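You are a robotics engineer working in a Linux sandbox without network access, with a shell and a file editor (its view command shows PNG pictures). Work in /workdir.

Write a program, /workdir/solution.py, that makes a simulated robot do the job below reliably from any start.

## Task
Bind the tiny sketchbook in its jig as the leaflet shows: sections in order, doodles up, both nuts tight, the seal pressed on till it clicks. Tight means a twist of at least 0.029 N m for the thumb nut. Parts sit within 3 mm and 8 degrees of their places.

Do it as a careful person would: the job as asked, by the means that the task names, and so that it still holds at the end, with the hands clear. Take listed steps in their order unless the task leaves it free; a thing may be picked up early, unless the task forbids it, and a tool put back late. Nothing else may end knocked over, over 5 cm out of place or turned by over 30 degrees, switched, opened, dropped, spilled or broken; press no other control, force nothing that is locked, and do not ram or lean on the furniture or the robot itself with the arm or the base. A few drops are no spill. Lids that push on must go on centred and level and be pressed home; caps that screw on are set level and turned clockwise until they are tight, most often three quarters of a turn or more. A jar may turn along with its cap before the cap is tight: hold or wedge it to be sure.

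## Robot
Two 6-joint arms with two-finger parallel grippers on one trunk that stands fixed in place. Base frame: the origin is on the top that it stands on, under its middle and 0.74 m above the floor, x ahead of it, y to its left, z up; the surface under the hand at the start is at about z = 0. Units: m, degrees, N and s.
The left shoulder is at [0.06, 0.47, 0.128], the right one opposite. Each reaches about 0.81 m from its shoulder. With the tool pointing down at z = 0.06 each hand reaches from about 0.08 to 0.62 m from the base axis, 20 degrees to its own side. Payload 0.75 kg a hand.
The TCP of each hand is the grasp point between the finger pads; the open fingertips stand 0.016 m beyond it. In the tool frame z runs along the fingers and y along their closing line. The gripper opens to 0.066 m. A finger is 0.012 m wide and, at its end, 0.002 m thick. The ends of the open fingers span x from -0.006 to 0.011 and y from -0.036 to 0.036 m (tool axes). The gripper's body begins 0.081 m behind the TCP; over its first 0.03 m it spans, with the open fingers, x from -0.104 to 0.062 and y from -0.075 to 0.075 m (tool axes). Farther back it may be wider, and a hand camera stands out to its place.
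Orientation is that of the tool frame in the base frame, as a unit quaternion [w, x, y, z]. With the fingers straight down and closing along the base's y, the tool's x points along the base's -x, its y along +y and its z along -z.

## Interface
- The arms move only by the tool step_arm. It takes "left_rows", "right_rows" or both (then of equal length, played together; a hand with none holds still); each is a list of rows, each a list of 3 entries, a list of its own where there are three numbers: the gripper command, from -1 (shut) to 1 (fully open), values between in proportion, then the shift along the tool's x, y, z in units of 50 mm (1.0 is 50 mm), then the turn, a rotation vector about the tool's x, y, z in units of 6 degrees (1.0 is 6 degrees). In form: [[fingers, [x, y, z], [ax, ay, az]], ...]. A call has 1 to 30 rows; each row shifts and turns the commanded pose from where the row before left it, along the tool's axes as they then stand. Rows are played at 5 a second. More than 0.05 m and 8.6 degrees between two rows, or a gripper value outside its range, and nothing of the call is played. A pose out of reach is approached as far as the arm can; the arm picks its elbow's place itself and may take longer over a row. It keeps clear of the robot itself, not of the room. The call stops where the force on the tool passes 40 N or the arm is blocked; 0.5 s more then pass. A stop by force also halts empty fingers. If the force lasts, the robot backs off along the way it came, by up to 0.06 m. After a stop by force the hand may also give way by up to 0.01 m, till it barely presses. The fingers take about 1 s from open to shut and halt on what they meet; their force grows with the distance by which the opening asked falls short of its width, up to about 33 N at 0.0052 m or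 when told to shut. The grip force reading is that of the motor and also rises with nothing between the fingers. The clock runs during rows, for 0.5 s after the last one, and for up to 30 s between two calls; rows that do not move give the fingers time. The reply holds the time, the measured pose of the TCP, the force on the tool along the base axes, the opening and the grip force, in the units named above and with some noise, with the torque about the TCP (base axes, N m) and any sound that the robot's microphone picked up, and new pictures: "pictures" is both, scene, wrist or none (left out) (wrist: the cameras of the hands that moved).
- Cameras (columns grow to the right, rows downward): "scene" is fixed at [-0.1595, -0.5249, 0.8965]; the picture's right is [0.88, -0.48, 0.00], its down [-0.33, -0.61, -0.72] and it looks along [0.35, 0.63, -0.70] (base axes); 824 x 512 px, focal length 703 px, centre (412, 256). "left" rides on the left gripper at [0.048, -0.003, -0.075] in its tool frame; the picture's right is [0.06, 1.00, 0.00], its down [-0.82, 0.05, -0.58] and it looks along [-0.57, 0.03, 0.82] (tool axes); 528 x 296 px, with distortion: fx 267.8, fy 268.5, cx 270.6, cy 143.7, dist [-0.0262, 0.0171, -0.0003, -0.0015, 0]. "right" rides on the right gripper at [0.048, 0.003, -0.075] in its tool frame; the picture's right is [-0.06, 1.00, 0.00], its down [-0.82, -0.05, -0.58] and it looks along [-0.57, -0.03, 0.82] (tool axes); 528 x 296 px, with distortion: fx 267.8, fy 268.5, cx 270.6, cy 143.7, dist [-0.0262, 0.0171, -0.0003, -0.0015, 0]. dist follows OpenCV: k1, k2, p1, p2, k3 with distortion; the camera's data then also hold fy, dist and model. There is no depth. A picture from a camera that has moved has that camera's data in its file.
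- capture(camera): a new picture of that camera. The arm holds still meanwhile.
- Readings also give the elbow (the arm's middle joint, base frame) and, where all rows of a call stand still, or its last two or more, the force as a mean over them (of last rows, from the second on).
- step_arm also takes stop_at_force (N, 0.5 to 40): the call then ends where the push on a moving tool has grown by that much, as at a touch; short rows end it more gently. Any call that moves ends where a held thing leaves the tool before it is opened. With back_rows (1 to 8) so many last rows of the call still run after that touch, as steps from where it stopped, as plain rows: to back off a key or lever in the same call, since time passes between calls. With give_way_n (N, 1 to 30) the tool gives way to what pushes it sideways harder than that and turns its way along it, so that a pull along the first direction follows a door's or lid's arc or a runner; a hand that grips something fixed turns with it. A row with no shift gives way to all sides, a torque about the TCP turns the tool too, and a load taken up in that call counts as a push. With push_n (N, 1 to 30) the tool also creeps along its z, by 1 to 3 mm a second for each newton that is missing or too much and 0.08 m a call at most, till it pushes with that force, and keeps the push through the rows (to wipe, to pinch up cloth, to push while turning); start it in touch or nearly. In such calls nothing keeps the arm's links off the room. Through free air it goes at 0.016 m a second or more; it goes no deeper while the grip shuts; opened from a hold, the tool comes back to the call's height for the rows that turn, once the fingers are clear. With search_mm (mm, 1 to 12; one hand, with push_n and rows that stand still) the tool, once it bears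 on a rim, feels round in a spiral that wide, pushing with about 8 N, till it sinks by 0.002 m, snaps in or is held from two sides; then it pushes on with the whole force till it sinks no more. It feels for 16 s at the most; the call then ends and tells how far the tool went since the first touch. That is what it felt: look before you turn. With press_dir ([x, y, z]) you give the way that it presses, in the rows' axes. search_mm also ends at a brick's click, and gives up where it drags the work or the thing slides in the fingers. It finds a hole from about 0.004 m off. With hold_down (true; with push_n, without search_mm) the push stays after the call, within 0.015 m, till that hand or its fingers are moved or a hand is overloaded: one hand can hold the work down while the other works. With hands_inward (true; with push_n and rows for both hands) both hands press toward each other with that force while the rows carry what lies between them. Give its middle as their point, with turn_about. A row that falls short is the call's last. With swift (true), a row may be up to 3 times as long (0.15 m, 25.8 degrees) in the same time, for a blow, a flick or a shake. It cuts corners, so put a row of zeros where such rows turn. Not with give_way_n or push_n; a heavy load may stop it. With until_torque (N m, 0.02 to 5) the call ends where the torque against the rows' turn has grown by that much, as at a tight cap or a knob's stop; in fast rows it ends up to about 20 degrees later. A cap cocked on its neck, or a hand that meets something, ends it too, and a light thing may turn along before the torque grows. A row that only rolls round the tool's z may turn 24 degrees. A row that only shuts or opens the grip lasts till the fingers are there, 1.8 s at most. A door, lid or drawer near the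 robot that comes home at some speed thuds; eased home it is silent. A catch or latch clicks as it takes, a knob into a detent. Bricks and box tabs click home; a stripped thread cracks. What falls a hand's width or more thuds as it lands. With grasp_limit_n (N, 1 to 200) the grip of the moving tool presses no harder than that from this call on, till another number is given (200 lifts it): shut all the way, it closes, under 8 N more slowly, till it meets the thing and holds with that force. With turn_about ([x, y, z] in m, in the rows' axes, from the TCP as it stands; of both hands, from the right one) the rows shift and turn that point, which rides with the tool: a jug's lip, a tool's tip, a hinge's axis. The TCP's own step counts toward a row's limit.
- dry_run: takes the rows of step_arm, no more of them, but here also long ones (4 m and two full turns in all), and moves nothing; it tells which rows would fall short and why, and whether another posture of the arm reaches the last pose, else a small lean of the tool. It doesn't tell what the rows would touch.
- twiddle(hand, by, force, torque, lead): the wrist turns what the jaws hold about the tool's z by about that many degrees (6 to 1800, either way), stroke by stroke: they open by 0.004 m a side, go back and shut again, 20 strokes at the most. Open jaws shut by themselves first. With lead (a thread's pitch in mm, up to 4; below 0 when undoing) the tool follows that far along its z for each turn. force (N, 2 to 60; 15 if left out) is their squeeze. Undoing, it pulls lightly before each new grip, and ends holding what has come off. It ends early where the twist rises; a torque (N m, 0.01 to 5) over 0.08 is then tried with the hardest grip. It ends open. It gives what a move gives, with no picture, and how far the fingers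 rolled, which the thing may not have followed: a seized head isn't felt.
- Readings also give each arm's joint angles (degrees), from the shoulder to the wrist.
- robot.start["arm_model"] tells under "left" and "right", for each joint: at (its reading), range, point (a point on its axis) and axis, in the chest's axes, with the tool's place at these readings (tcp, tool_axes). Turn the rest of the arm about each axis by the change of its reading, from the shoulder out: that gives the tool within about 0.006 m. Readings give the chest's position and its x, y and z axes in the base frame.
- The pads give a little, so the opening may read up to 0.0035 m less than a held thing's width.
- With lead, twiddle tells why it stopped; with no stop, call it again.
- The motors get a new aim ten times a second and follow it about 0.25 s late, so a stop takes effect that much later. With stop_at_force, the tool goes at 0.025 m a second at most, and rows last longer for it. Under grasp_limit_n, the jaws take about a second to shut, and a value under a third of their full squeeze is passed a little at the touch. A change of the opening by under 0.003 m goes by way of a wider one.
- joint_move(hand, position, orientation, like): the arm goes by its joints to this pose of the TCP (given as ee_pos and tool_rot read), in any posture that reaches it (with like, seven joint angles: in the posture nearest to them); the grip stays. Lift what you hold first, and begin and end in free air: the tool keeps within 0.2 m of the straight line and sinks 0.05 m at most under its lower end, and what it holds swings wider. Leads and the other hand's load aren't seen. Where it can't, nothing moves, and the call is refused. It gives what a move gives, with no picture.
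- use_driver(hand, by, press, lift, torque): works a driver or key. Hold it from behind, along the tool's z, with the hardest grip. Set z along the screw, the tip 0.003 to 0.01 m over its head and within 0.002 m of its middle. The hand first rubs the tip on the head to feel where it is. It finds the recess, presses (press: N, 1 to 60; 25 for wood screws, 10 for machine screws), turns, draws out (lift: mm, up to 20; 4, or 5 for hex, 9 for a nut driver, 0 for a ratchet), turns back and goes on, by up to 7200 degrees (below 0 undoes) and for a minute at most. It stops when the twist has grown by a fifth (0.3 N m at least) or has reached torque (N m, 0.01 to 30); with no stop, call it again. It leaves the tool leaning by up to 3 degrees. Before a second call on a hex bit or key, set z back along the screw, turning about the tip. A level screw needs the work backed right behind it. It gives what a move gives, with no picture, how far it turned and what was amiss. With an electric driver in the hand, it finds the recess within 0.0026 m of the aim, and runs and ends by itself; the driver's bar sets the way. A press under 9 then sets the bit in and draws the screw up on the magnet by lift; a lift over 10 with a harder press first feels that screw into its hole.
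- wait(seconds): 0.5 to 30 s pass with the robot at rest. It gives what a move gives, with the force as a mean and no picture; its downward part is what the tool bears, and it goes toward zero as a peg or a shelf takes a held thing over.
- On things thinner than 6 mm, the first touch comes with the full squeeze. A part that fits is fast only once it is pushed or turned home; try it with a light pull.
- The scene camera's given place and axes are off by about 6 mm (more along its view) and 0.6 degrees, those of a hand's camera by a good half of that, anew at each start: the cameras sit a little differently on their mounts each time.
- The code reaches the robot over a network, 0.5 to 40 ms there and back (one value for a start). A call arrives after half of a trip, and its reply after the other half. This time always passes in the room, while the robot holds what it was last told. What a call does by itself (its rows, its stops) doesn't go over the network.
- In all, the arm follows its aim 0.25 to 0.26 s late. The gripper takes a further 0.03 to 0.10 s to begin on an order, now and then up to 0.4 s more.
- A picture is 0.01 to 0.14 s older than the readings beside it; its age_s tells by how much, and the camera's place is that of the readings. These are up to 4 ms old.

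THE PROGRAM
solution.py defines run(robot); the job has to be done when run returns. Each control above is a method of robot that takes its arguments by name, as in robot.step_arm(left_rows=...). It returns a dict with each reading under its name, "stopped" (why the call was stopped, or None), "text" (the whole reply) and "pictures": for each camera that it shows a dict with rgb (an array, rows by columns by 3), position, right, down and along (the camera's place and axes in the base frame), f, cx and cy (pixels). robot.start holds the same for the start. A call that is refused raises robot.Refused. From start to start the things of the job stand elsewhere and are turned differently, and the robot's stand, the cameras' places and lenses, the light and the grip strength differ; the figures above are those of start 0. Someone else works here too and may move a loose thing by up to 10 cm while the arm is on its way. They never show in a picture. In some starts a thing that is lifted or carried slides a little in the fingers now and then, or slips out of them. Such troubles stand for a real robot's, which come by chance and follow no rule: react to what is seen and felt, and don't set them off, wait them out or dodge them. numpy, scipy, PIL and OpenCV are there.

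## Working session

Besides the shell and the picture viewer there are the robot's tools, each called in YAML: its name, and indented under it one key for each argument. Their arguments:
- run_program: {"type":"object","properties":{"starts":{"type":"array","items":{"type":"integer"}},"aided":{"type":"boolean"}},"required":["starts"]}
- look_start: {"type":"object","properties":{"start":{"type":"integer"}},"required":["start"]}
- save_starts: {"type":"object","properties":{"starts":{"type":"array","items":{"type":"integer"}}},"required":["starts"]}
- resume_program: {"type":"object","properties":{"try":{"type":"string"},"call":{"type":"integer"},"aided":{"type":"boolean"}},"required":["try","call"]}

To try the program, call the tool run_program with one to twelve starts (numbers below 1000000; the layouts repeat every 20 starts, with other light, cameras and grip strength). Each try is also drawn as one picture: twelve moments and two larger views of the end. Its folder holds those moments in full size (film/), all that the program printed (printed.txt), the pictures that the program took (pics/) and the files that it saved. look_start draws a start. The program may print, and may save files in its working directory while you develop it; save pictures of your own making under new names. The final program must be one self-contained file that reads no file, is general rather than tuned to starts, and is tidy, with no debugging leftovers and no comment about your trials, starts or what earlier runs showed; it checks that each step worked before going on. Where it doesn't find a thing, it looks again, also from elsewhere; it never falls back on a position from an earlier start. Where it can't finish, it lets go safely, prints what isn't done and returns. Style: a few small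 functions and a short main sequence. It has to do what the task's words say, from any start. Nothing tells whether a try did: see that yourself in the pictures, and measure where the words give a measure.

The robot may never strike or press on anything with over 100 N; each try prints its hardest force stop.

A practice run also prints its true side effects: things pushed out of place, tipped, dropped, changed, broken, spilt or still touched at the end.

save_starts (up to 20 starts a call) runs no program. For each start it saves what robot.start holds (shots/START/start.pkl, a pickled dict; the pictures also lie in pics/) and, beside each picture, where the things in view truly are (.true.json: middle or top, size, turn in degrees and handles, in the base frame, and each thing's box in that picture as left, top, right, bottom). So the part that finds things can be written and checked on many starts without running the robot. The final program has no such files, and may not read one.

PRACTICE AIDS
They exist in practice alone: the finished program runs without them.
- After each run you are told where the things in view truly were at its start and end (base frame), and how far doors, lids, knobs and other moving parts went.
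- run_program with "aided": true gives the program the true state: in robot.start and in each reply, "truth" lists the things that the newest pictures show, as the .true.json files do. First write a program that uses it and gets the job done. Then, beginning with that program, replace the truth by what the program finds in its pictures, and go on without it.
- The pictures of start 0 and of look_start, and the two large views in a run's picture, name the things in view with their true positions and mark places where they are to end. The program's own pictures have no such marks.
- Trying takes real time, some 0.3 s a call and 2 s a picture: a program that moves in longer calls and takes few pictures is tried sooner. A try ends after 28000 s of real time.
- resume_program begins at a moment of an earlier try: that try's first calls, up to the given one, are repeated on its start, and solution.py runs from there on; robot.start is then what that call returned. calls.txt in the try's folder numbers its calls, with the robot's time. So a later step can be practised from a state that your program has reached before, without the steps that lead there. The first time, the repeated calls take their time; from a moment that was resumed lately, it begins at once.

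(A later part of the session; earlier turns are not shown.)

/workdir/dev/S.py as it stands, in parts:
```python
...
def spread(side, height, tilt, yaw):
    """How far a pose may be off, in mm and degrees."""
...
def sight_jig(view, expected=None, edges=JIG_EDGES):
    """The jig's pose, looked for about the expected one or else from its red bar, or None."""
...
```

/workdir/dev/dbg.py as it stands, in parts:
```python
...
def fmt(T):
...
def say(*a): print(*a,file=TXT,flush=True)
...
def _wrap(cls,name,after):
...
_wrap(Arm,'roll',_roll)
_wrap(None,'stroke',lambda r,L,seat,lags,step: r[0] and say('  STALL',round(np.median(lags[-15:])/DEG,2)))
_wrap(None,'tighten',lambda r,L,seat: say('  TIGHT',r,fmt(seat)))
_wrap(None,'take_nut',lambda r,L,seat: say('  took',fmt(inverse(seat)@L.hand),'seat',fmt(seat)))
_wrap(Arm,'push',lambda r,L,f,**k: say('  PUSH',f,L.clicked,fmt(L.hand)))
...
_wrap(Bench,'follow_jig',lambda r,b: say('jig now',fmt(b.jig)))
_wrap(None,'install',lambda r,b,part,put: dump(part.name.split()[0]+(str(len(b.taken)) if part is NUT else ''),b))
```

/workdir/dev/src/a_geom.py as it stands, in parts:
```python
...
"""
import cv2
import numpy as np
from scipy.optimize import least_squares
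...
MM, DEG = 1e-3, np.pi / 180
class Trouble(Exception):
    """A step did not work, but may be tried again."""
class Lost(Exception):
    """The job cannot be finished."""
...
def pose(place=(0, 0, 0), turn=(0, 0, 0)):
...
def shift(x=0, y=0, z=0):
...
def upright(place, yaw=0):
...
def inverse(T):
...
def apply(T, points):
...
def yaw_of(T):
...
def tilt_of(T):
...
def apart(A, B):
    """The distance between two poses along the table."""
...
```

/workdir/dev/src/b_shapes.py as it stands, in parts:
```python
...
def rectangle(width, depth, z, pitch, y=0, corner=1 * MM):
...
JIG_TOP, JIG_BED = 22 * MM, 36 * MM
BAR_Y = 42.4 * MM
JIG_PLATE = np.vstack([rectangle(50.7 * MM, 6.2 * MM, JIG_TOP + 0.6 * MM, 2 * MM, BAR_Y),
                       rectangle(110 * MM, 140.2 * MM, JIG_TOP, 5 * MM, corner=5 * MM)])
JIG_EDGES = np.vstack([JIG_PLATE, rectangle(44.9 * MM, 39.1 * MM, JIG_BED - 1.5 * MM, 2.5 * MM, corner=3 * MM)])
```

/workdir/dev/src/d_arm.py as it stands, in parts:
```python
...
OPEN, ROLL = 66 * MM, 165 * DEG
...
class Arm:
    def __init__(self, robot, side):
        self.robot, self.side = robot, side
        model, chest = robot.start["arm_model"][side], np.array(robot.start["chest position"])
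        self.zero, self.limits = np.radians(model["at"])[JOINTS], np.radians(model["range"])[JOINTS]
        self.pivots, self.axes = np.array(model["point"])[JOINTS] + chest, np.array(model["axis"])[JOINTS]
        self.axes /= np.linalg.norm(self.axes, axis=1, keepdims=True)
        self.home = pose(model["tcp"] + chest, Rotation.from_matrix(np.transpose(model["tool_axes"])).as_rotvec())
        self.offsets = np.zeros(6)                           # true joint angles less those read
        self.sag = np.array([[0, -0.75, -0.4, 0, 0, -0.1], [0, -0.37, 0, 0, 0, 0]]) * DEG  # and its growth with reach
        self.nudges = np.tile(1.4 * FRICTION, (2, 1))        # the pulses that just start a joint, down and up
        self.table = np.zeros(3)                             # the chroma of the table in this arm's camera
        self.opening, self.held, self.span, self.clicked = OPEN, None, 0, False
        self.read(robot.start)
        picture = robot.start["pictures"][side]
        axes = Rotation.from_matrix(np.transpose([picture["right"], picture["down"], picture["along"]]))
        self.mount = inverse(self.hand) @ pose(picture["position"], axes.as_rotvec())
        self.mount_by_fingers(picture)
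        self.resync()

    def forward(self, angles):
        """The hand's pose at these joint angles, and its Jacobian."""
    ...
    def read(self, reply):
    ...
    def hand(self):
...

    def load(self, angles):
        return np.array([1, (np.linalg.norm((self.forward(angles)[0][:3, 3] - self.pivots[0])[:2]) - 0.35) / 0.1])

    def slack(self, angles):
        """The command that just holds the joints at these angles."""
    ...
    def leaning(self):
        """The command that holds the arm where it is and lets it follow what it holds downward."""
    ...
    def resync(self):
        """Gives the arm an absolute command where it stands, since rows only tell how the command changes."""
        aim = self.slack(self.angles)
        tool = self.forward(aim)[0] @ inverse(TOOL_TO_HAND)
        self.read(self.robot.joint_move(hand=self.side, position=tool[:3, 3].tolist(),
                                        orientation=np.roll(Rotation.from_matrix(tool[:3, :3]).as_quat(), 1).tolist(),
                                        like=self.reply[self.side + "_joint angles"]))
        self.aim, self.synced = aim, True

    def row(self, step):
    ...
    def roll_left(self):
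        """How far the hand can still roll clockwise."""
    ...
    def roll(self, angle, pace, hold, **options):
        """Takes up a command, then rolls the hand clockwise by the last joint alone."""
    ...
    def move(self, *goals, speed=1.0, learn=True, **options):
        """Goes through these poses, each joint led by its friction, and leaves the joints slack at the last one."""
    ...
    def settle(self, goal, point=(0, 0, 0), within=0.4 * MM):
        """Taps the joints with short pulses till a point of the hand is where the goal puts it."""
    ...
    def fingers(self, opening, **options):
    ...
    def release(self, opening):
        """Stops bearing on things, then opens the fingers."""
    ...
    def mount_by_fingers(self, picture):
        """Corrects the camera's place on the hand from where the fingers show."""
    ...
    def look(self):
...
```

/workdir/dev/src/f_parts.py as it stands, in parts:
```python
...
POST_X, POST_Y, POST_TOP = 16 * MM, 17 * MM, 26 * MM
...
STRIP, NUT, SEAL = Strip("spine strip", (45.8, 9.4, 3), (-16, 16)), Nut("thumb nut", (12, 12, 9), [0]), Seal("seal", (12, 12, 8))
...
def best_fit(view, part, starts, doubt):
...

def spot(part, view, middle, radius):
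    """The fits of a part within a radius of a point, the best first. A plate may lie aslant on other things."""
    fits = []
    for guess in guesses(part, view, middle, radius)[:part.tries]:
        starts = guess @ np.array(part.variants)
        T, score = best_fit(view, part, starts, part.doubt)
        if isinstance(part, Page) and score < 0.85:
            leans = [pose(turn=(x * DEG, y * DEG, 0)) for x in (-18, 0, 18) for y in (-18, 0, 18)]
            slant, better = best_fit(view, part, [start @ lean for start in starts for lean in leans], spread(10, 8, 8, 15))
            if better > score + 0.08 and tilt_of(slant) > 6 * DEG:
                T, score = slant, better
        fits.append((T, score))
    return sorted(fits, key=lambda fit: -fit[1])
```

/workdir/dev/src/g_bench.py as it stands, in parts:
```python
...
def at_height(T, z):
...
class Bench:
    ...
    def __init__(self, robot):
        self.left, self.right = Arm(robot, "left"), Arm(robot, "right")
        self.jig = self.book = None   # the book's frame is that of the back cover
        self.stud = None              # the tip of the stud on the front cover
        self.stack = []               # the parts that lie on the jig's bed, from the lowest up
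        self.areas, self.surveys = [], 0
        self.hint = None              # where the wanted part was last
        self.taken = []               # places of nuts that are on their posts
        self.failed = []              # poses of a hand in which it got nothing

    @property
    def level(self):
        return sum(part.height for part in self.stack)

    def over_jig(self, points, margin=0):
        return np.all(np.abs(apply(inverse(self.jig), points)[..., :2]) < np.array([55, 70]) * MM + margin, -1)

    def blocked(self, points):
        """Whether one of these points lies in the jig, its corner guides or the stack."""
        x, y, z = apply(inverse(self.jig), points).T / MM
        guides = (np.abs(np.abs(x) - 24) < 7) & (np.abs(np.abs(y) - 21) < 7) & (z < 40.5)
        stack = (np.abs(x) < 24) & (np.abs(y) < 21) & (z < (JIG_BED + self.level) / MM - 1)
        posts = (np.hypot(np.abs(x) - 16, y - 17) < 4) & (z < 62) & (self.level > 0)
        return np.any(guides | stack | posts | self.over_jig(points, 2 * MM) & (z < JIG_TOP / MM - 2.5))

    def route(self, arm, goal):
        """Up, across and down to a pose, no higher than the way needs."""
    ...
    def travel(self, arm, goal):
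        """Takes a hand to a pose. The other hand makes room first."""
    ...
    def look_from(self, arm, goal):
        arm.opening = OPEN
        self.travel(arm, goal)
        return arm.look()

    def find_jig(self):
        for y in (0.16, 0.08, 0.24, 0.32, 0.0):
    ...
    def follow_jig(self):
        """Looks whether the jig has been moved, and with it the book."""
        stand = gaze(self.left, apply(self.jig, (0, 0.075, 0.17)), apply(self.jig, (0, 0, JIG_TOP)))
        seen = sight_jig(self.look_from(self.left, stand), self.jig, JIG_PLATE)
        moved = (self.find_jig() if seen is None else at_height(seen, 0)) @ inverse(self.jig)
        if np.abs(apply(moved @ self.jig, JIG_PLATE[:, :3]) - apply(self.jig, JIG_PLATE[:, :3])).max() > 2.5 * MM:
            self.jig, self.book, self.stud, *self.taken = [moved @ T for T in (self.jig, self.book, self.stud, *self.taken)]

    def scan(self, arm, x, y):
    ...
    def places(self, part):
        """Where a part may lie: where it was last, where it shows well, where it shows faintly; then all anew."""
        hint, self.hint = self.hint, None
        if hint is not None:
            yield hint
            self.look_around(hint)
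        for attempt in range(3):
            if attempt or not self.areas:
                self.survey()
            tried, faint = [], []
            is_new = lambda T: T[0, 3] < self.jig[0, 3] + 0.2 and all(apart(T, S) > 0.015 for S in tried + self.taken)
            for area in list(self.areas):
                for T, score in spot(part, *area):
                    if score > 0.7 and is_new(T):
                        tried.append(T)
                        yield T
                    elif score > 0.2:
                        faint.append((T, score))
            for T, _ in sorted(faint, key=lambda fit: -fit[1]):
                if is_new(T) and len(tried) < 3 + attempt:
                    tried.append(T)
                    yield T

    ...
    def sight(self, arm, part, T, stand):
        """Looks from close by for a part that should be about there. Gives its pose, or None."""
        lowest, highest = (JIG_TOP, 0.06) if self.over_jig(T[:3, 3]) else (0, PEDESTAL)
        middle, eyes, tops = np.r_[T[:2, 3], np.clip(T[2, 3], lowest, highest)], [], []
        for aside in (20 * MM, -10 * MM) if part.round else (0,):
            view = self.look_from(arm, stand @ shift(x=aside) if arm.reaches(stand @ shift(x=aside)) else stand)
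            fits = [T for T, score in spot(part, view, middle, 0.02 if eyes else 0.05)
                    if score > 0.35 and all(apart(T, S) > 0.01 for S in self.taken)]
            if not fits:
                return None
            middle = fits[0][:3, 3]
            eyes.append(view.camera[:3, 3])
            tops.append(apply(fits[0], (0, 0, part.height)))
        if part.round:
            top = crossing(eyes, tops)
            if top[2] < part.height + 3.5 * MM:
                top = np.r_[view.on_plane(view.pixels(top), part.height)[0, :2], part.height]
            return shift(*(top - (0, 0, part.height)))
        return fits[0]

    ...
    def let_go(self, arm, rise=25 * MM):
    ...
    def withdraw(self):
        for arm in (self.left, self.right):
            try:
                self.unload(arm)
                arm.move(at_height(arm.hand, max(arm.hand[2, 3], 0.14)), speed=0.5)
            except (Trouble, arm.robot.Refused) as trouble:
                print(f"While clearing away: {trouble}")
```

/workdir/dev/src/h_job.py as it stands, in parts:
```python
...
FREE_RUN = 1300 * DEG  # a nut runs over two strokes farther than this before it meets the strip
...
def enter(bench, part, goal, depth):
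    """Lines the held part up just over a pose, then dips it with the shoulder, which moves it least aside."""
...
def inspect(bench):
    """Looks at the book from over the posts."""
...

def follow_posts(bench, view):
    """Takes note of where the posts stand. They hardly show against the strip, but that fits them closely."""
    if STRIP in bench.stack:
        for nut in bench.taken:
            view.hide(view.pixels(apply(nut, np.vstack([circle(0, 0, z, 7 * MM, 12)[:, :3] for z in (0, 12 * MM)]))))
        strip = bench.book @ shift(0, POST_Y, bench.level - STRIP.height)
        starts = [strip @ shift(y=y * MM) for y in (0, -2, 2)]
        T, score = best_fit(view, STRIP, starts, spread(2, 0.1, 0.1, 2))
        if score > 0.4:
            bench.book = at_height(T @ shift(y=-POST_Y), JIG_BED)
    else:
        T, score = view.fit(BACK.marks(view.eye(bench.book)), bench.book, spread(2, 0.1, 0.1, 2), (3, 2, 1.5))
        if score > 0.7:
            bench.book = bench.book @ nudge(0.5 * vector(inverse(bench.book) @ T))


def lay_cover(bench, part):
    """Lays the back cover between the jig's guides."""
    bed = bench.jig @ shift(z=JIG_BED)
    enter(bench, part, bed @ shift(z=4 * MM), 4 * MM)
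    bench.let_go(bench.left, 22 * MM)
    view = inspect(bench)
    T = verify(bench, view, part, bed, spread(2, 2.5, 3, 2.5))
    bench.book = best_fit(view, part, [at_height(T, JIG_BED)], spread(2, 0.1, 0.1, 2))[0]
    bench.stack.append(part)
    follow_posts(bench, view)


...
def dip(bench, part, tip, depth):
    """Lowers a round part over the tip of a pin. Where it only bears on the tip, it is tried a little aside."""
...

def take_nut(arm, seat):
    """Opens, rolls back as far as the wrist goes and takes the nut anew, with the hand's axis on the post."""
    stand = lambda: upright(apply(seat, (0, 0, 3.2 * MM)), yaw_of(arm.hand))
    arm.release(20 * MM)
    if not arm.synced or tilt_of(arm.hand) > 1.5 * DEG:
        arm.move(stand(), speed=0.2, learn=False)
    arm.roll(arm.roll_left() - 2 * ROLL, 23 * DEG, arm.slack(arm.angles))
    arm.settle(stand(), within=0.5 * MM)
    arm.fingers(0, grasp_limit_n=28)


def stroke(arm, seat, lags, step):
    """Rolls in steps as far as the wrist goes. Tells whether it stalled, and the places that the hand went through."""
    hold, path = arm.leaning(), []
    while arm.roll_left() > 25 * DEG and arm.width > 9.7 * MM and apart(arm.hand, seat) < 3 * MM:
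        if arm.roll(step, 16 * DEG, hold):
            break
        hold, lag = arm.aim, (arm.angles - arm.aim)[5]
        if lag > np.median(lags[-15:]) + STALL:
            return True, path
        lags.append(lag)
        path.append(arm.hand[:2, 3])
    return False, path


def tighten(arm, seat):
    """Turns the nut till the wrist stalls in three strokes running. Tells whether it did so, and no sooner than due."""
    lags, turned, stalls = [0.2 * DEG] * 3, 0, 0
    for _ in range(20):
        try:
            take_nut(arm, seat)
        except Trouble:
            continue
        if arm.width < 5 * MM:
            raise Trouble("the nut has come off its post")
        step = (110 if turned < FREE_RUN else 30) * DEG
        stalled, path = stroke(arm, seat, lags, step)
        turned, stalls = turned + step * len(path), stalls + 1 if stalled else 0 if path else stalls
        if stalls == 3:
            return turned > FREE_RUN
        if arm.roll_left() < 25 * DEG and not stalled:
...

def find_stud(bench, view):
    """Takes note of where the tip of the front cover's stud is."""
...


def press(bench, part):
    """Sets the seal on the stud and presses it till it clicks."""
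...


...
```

```bash
cd /workdir/dev; ls /workdir/runs/024_start46 | tr '\n' ' '; cp -r src src_bak4; python - <<'E'
import re
def sub(f,a,b):
    s=open('src/'+f).read(); assert s.count(a)==1,(f,a,s.count(a)); open('src/'+f,'w').write(s.replace(a,b))
# shapes
sub('b_shapes.py','''JIG_PLATE = np.vstack([rectangle(50.7 * MM, 6.2 * MM, JIG_TOP + 0.6 * MM, 2 * MM, BAR_Y),
                       rectangle(110 * MM, 140.2 * MM, JIG_TOP, 5 * MM, corner=5 * MM)])
''','''JIG_RIM = rectangle(110 * MM, 140.2 * MM, JIG_TOP, 5 * MM, corner=5 * MM)
JIG_PLATE = np.vstack([rectangle(50.7 * MM, 6.2 * MM, JIG_TOP + 0.6 * MM, 2 * MM, BAR_Y), JIG_RIM])
''')
# bench
sub('g_bench.py','''        seen = sight_jig(self.look_from(self.left, stand), self.jig, JIG_PLATE)
        moved = (self.find_jig() if seen is None else at_height(seen, 0)) @ inverse(self.jig)
        if np.abs(apply(moved @ self.jig, JIG_PLATE[:, :3]) - apply(self.jig, JIG_PLATE[:, :3])).max() > 2.5 * MM:
            self.jig, self.book, self.stud, *self.taken = [moved @ T for T in (self.jig, self.book, self.stud, *self.taken)]
''','''        seen = sight_jig(self.look_from(self.left, stand), self.jig, JIG_RIM)
        moved = (self.find_jig() if seen is None else at_height(seen, 0)) @ inverse(self.jig)
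        if np.abs(apply(moved @ self.jig, JIG_RIM[:, :3]) - apply(self.jig, JIG_RIM[:, :3])).max() > 2.5 * MM:
            self.jig, self.book, self.stud = moved @ self.jig, moved @ self.book, moved @ self.stud
''')
sub('g_bench.py','''        self.taken = []               # places of nuts that are on their posts
''','''        self.nuts = 0                 # how many are tight
''')
sub('g_bench.py','''    def over_jig(self''','''    @property
    def seats(self):
        """Where the posts come out of the stack."""
        return [self.book @ shift(x, POST_Y, self.level) for x in (POST_X, -POST_X)]

    def on_post(self, T):
        return STRIP in self.stack and any(apart(T, seat) < 12 * MM for seat in self.seats)

    def over_jig(self''')
sub('g_bench.py','''        self.travel(arm, goal)
        return arm.look()
''','''        self.travel(arm, goal)
        arm.resync()
        return arm.look()
''')
sub('g_bench.py','''            is_new = lambda T: T[0, 3] < self.jig[0, 3] + 0.2 and all(apart(T, S) > 0.015 for S in tried + self.taken)
''','''            is_new = lambda T: (T[0, 3] < self.jig[0, 3] + 0.2 and not self.on_post(T)
                                and all(apart(T, S) > 0.015 for S in tried))
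''')
sub('g_bench.py','''            fits = [T for T, score in spot(part, view, middle, 0.02 if eyes else 0.05)
                    if score > 0.35 and all(apart(T, S) > 0.01 for S in self.taken)]
''','''            fits = spot(part, view, middle, 0.02 if eyes else 0.05, None if part.round else T)
            fits = [T for T, score in fits if score > 0.35 and not self.on_post(T)]
''')
sub('f_parts.py','''def spot(part, view, middle, radius):
    """The fits of a part within a radius of a point, the best first. A plate may lie aslant on other things."""
    fits = []
''','''def spot(part, view, middle, radius, expected=None):
    """The fits of a part within a radius of a point, the best first. A plate may lie aslant on other things."""
    fits = [] if expected is None or tilt_of(expected) < 3 * DEG else [best_fit(view, part, [expected], spread(5, 5, 5, 5))]
''')
sub('f_parts.py','''            if better > score + 0.08 and tilt_of(slant) > 6 * DEG:
''','''            if better > score + (0.08 if tilt_of(slant) > 6 * DEG else 0.2):
''')
# arm
sub('d_arm.py','''        self.read(self.robot.joint_move(hand=self.side, position=tool[:3, 3].tolist(),
                                        orientation=np.roll(Rotation.from_matrix(tool[:3, :3]).as_quat(), 1).tolist(),
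                                        like=self.reply[self.side + "_joint angles"]))
        self.aim, self.synced = aim, True
''','''        turn = np.roll(Rotation.from_matrix(tool[:3, :3]).as_quat(), 1)
        with suppress(self.robot.Refused):
            self.read(self.robot.joint_move(hand=self.side, position=tool[:3, 3].tolist(), orientation=turn.tolist(),
                                            like=self.reply[self.side + "_joint angles"]))
            self.aim, self.synced = aim, True
''')
sub('d_arm.py','''        self.mount_by_fingers(picture)
        self.resync()
''','''        self.mount_by_fingers(picture)
        self.aim, self.synced = self.slack(self.angles), False
        self.resync()
''')
sub('a_geom.py','''import cv2
''','''from contextlib import suppress

import cv2
''')
sub('d_arm.py','''    def load(self, angles):''','''    @property
    def twist(self):
        """The torque against a clockwise roll."""
        return self.reply[self.side + "_wrist_torque"][2]

    def load(self, angles):''')
# job
s=open('src/h_job.py').read()
s=re.sub(r'STALL = .*\nFREE_RUN = .*\n','''FREE_RUN = 1900 * DEG  # a nut turns at least this far down its post before it meets the strip
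FREE_TWIST = 0.07      # N m that the joints' friction may feign; this is well over what makes a nut tight
SLIP_TWIST = 0.15      # N m under which a nut slips in the fingers
''',s)
a,b=s.index('def take_nut'),s.index('def find_stud')
s=s[:a]+'''def take_nut(arm, seat):
    """Opens, rolls back as far as the wrist goes and takes the nut anew, with the hand's axis on the post."""
    stand = lambda z=0: upright(apply(seat, (0, 0, (3.2 + z) * MM)), yaw_of(arm.hand))
    arm.release(20 * MM)
    if apart(arm.hand, seat) > 2 * MM:
        arm.move(shift(z=12 * MM) @ arm.hand, stand(12), speed=0.2, learn=False)
    if apart(arm.hand, seat) > 2 * MM or arm.hand[2, 3] > seat[2, 3] + 8 * MM or tilt_of(arm.hand) > 1.5 * DEG:
        arm.move(stand(), speed=0.2, learn=False)
    arm.resync()
    arm.roll(arm.roll_left() - 2 * ROLL, 23 * DEG, arm.slack(arm.angles))
    arm.settle(stand(), within=0.5 * MM)
    if apart(arm.hand, seat) < 2 * MM:
        arm.fingers(0, grasp_limit_n=28)


def has_nut(arm, seat):
    return 9.7 * MM < arm.width < 14 * MM and apart(arm.hand, seat) < 3 * MM


def tighten(arm, seat):
    """Runs the nut down stroke by stroke, then turns in short steps till the twist beyond friction has added up."""
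    turned, excess = 0, 0
    for _ in range(16):
        with suppress(Trouble):
            take_nut(arm, seat)
        hold, path = arm.leaning(), []
        while has_nut(arm, seat) and arm.roll_left() > 20 * DEG:
            step = (110 if turned < FREE_RUN else 20) * DEG
            slipped = arm.roll(step, 16 * DEG, hold) or not has_nut(arm, seat)
            if turned > FREE_RUN:
                excess = max(0, excess + (SLIP_TWIST if slipped else arm.twist) - FREE_TWIST)
            if excess > SLIP_TWIST:
                return
            if slipped:
                break
            turned, hold, path = turned + step, arm.aim, path + [arm.hand[:2, 3]]
        if len(path) == 3 and turned < FREE_RUN and arm.roll_left() < 20 * DEG:
            seat = upright((*np.mean(path, 0), seat[2, 3]))
    raise Lost("a nut does not get tight") if turned else Trouble("the nut has come off its post")


def screw(bench, part):
    """Starts a nut on a free post and turns it tight."""
    arm, seat = bench.left, bench.seats[bench.nuts]
    dip(bench, part, at_height(seat, JIG_BED + POST_TOP), 4.5 * MM)
    arm.roll(min(arm.roll_left(), 180 * DEG), 15 * DEG, arm.leaning())
    tighten(arm, seat)
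    bench.nuts += 1
    with suppress(Trouble):
        bench.let_go(arm, 15 * MM)
        follow_posts(bench, inspect(bench))
        find_stud(bench, arm.look())


'''+s[b:]
open('src/h_job.py','w').write(s)
sub('h_job.py','for nut in bench.taken:','for nut in bench.seats[:bench.nuts]:')
sub('h_job.py','''    """Lays the back cover between the jig's guides."""
    bed = bench.jig @ shift(z=JIG_BED)
    enter(bench, part, bed @ shift(z=4 * MM), 4 * MM)
''','''    """Lays the back cover between the jig's guides, spine first and close to the guides there, which lead it best."""
    bed = bench.jig @ shift(y=0.5 * MM, z=JIG_BED)
    enter(bench, part, bed @ pose((0, 0.6 * MM, 5 * MM), (-3 * DEG, 0, 0)), 5 * MM)
''')
s=open('dbg.py').read()
a=s.index("_wrap(None,'stroke'"); b=s.index("_wrap(None,'take_nut'")
s=s[:a]+"_wrap(None,'tighten',lambda r,L,seat: say('  TIGHT',fmt(seat)))\n"+s[b:]
s=s.replace("len(b.taken)","b.nuts")
open('dbg.py','w').write(s)
E
grep -n taken src/*.py dbg.py; python build.py dbg.py; cat build.py
```

```text
back.pkl blue.pkl calls.txt film film.png front.pkl green.pkl grey.pkl log.pkl log.txt orange.pkl pics pink.pkl printed.txt settle.pkl solution.py spine.pkl white.pkl yellow.pkl src/g_bench.py:261:        raise Trouble(f"the {part.name} could not be taken the right way")
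import sys,glob
src=''.join(open(f).read() for f in sorted(glob.glob('/workdir/dev/src/[a-z]_*.py')))
for f in sys.argv[1:]: src+='\n'+open(f).read()
open('/workdir/solution.py','w').write(src.rstrip()+'\n'); open('/workdir/dev/S.py','w').write(src)
```

```bash
cd /workdir/dev; python - <<'E'
def sub(f,a,b):
    s=open('src/'+f).read(); assert s.count(a)==1,(f,a,s.count(a)); open('src/'+f,'w').write(s.replace(a,b))
sub('h_job.py',"if len(path) == 3 and turned < FREE_RUN and arm.roll_left() < 20 * DEG:","if len(path) > 2 and turned < FREE_RUN:")
sub('h_job.py','''        follow_posts(bench, inspect(bench))
        find_stud(bench, arm.look())
''','''        follow_posts(bench, inspect(bench))
''')
sub('h_job.py','''            bench.book = at_height(T @ shift(y=-POST_Y), JIG_BED)
''','''            bench.book = at_height(T @ shift(y=-POST_Y), JIG_BED)
        find_stud(bench, view)
''')
s=open('src/h_job.py').read()
a,b=s.index('def find_stud'),s.index('def press')
f=s[a:b]; s=s[:a]+s[b:]
s=s.replace('def follow_posts',f+'def follow_posts')
open('src/h_job.py','w').write(s)
sub('g_bench.py',"arm.move(at_height(arm.hand, max(arm.hand[2, 3], 0.14)), speed=0.5)","""goals = [at_height(arm.hand, z) for z in (0.1, 0.14) if z > arm.hand[2, 3]]
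                for goal in filter(arm.reaches, goals):
                    arm.move(goal, speed=0.5)""")
E
python build.py dbg.py; python -c "import ast;ast.parse(open('/workdir/solution.py').read())"; python -m pyflakes /workdir/solution.py 2>/dev/null | head
```

```text
(no output)
```

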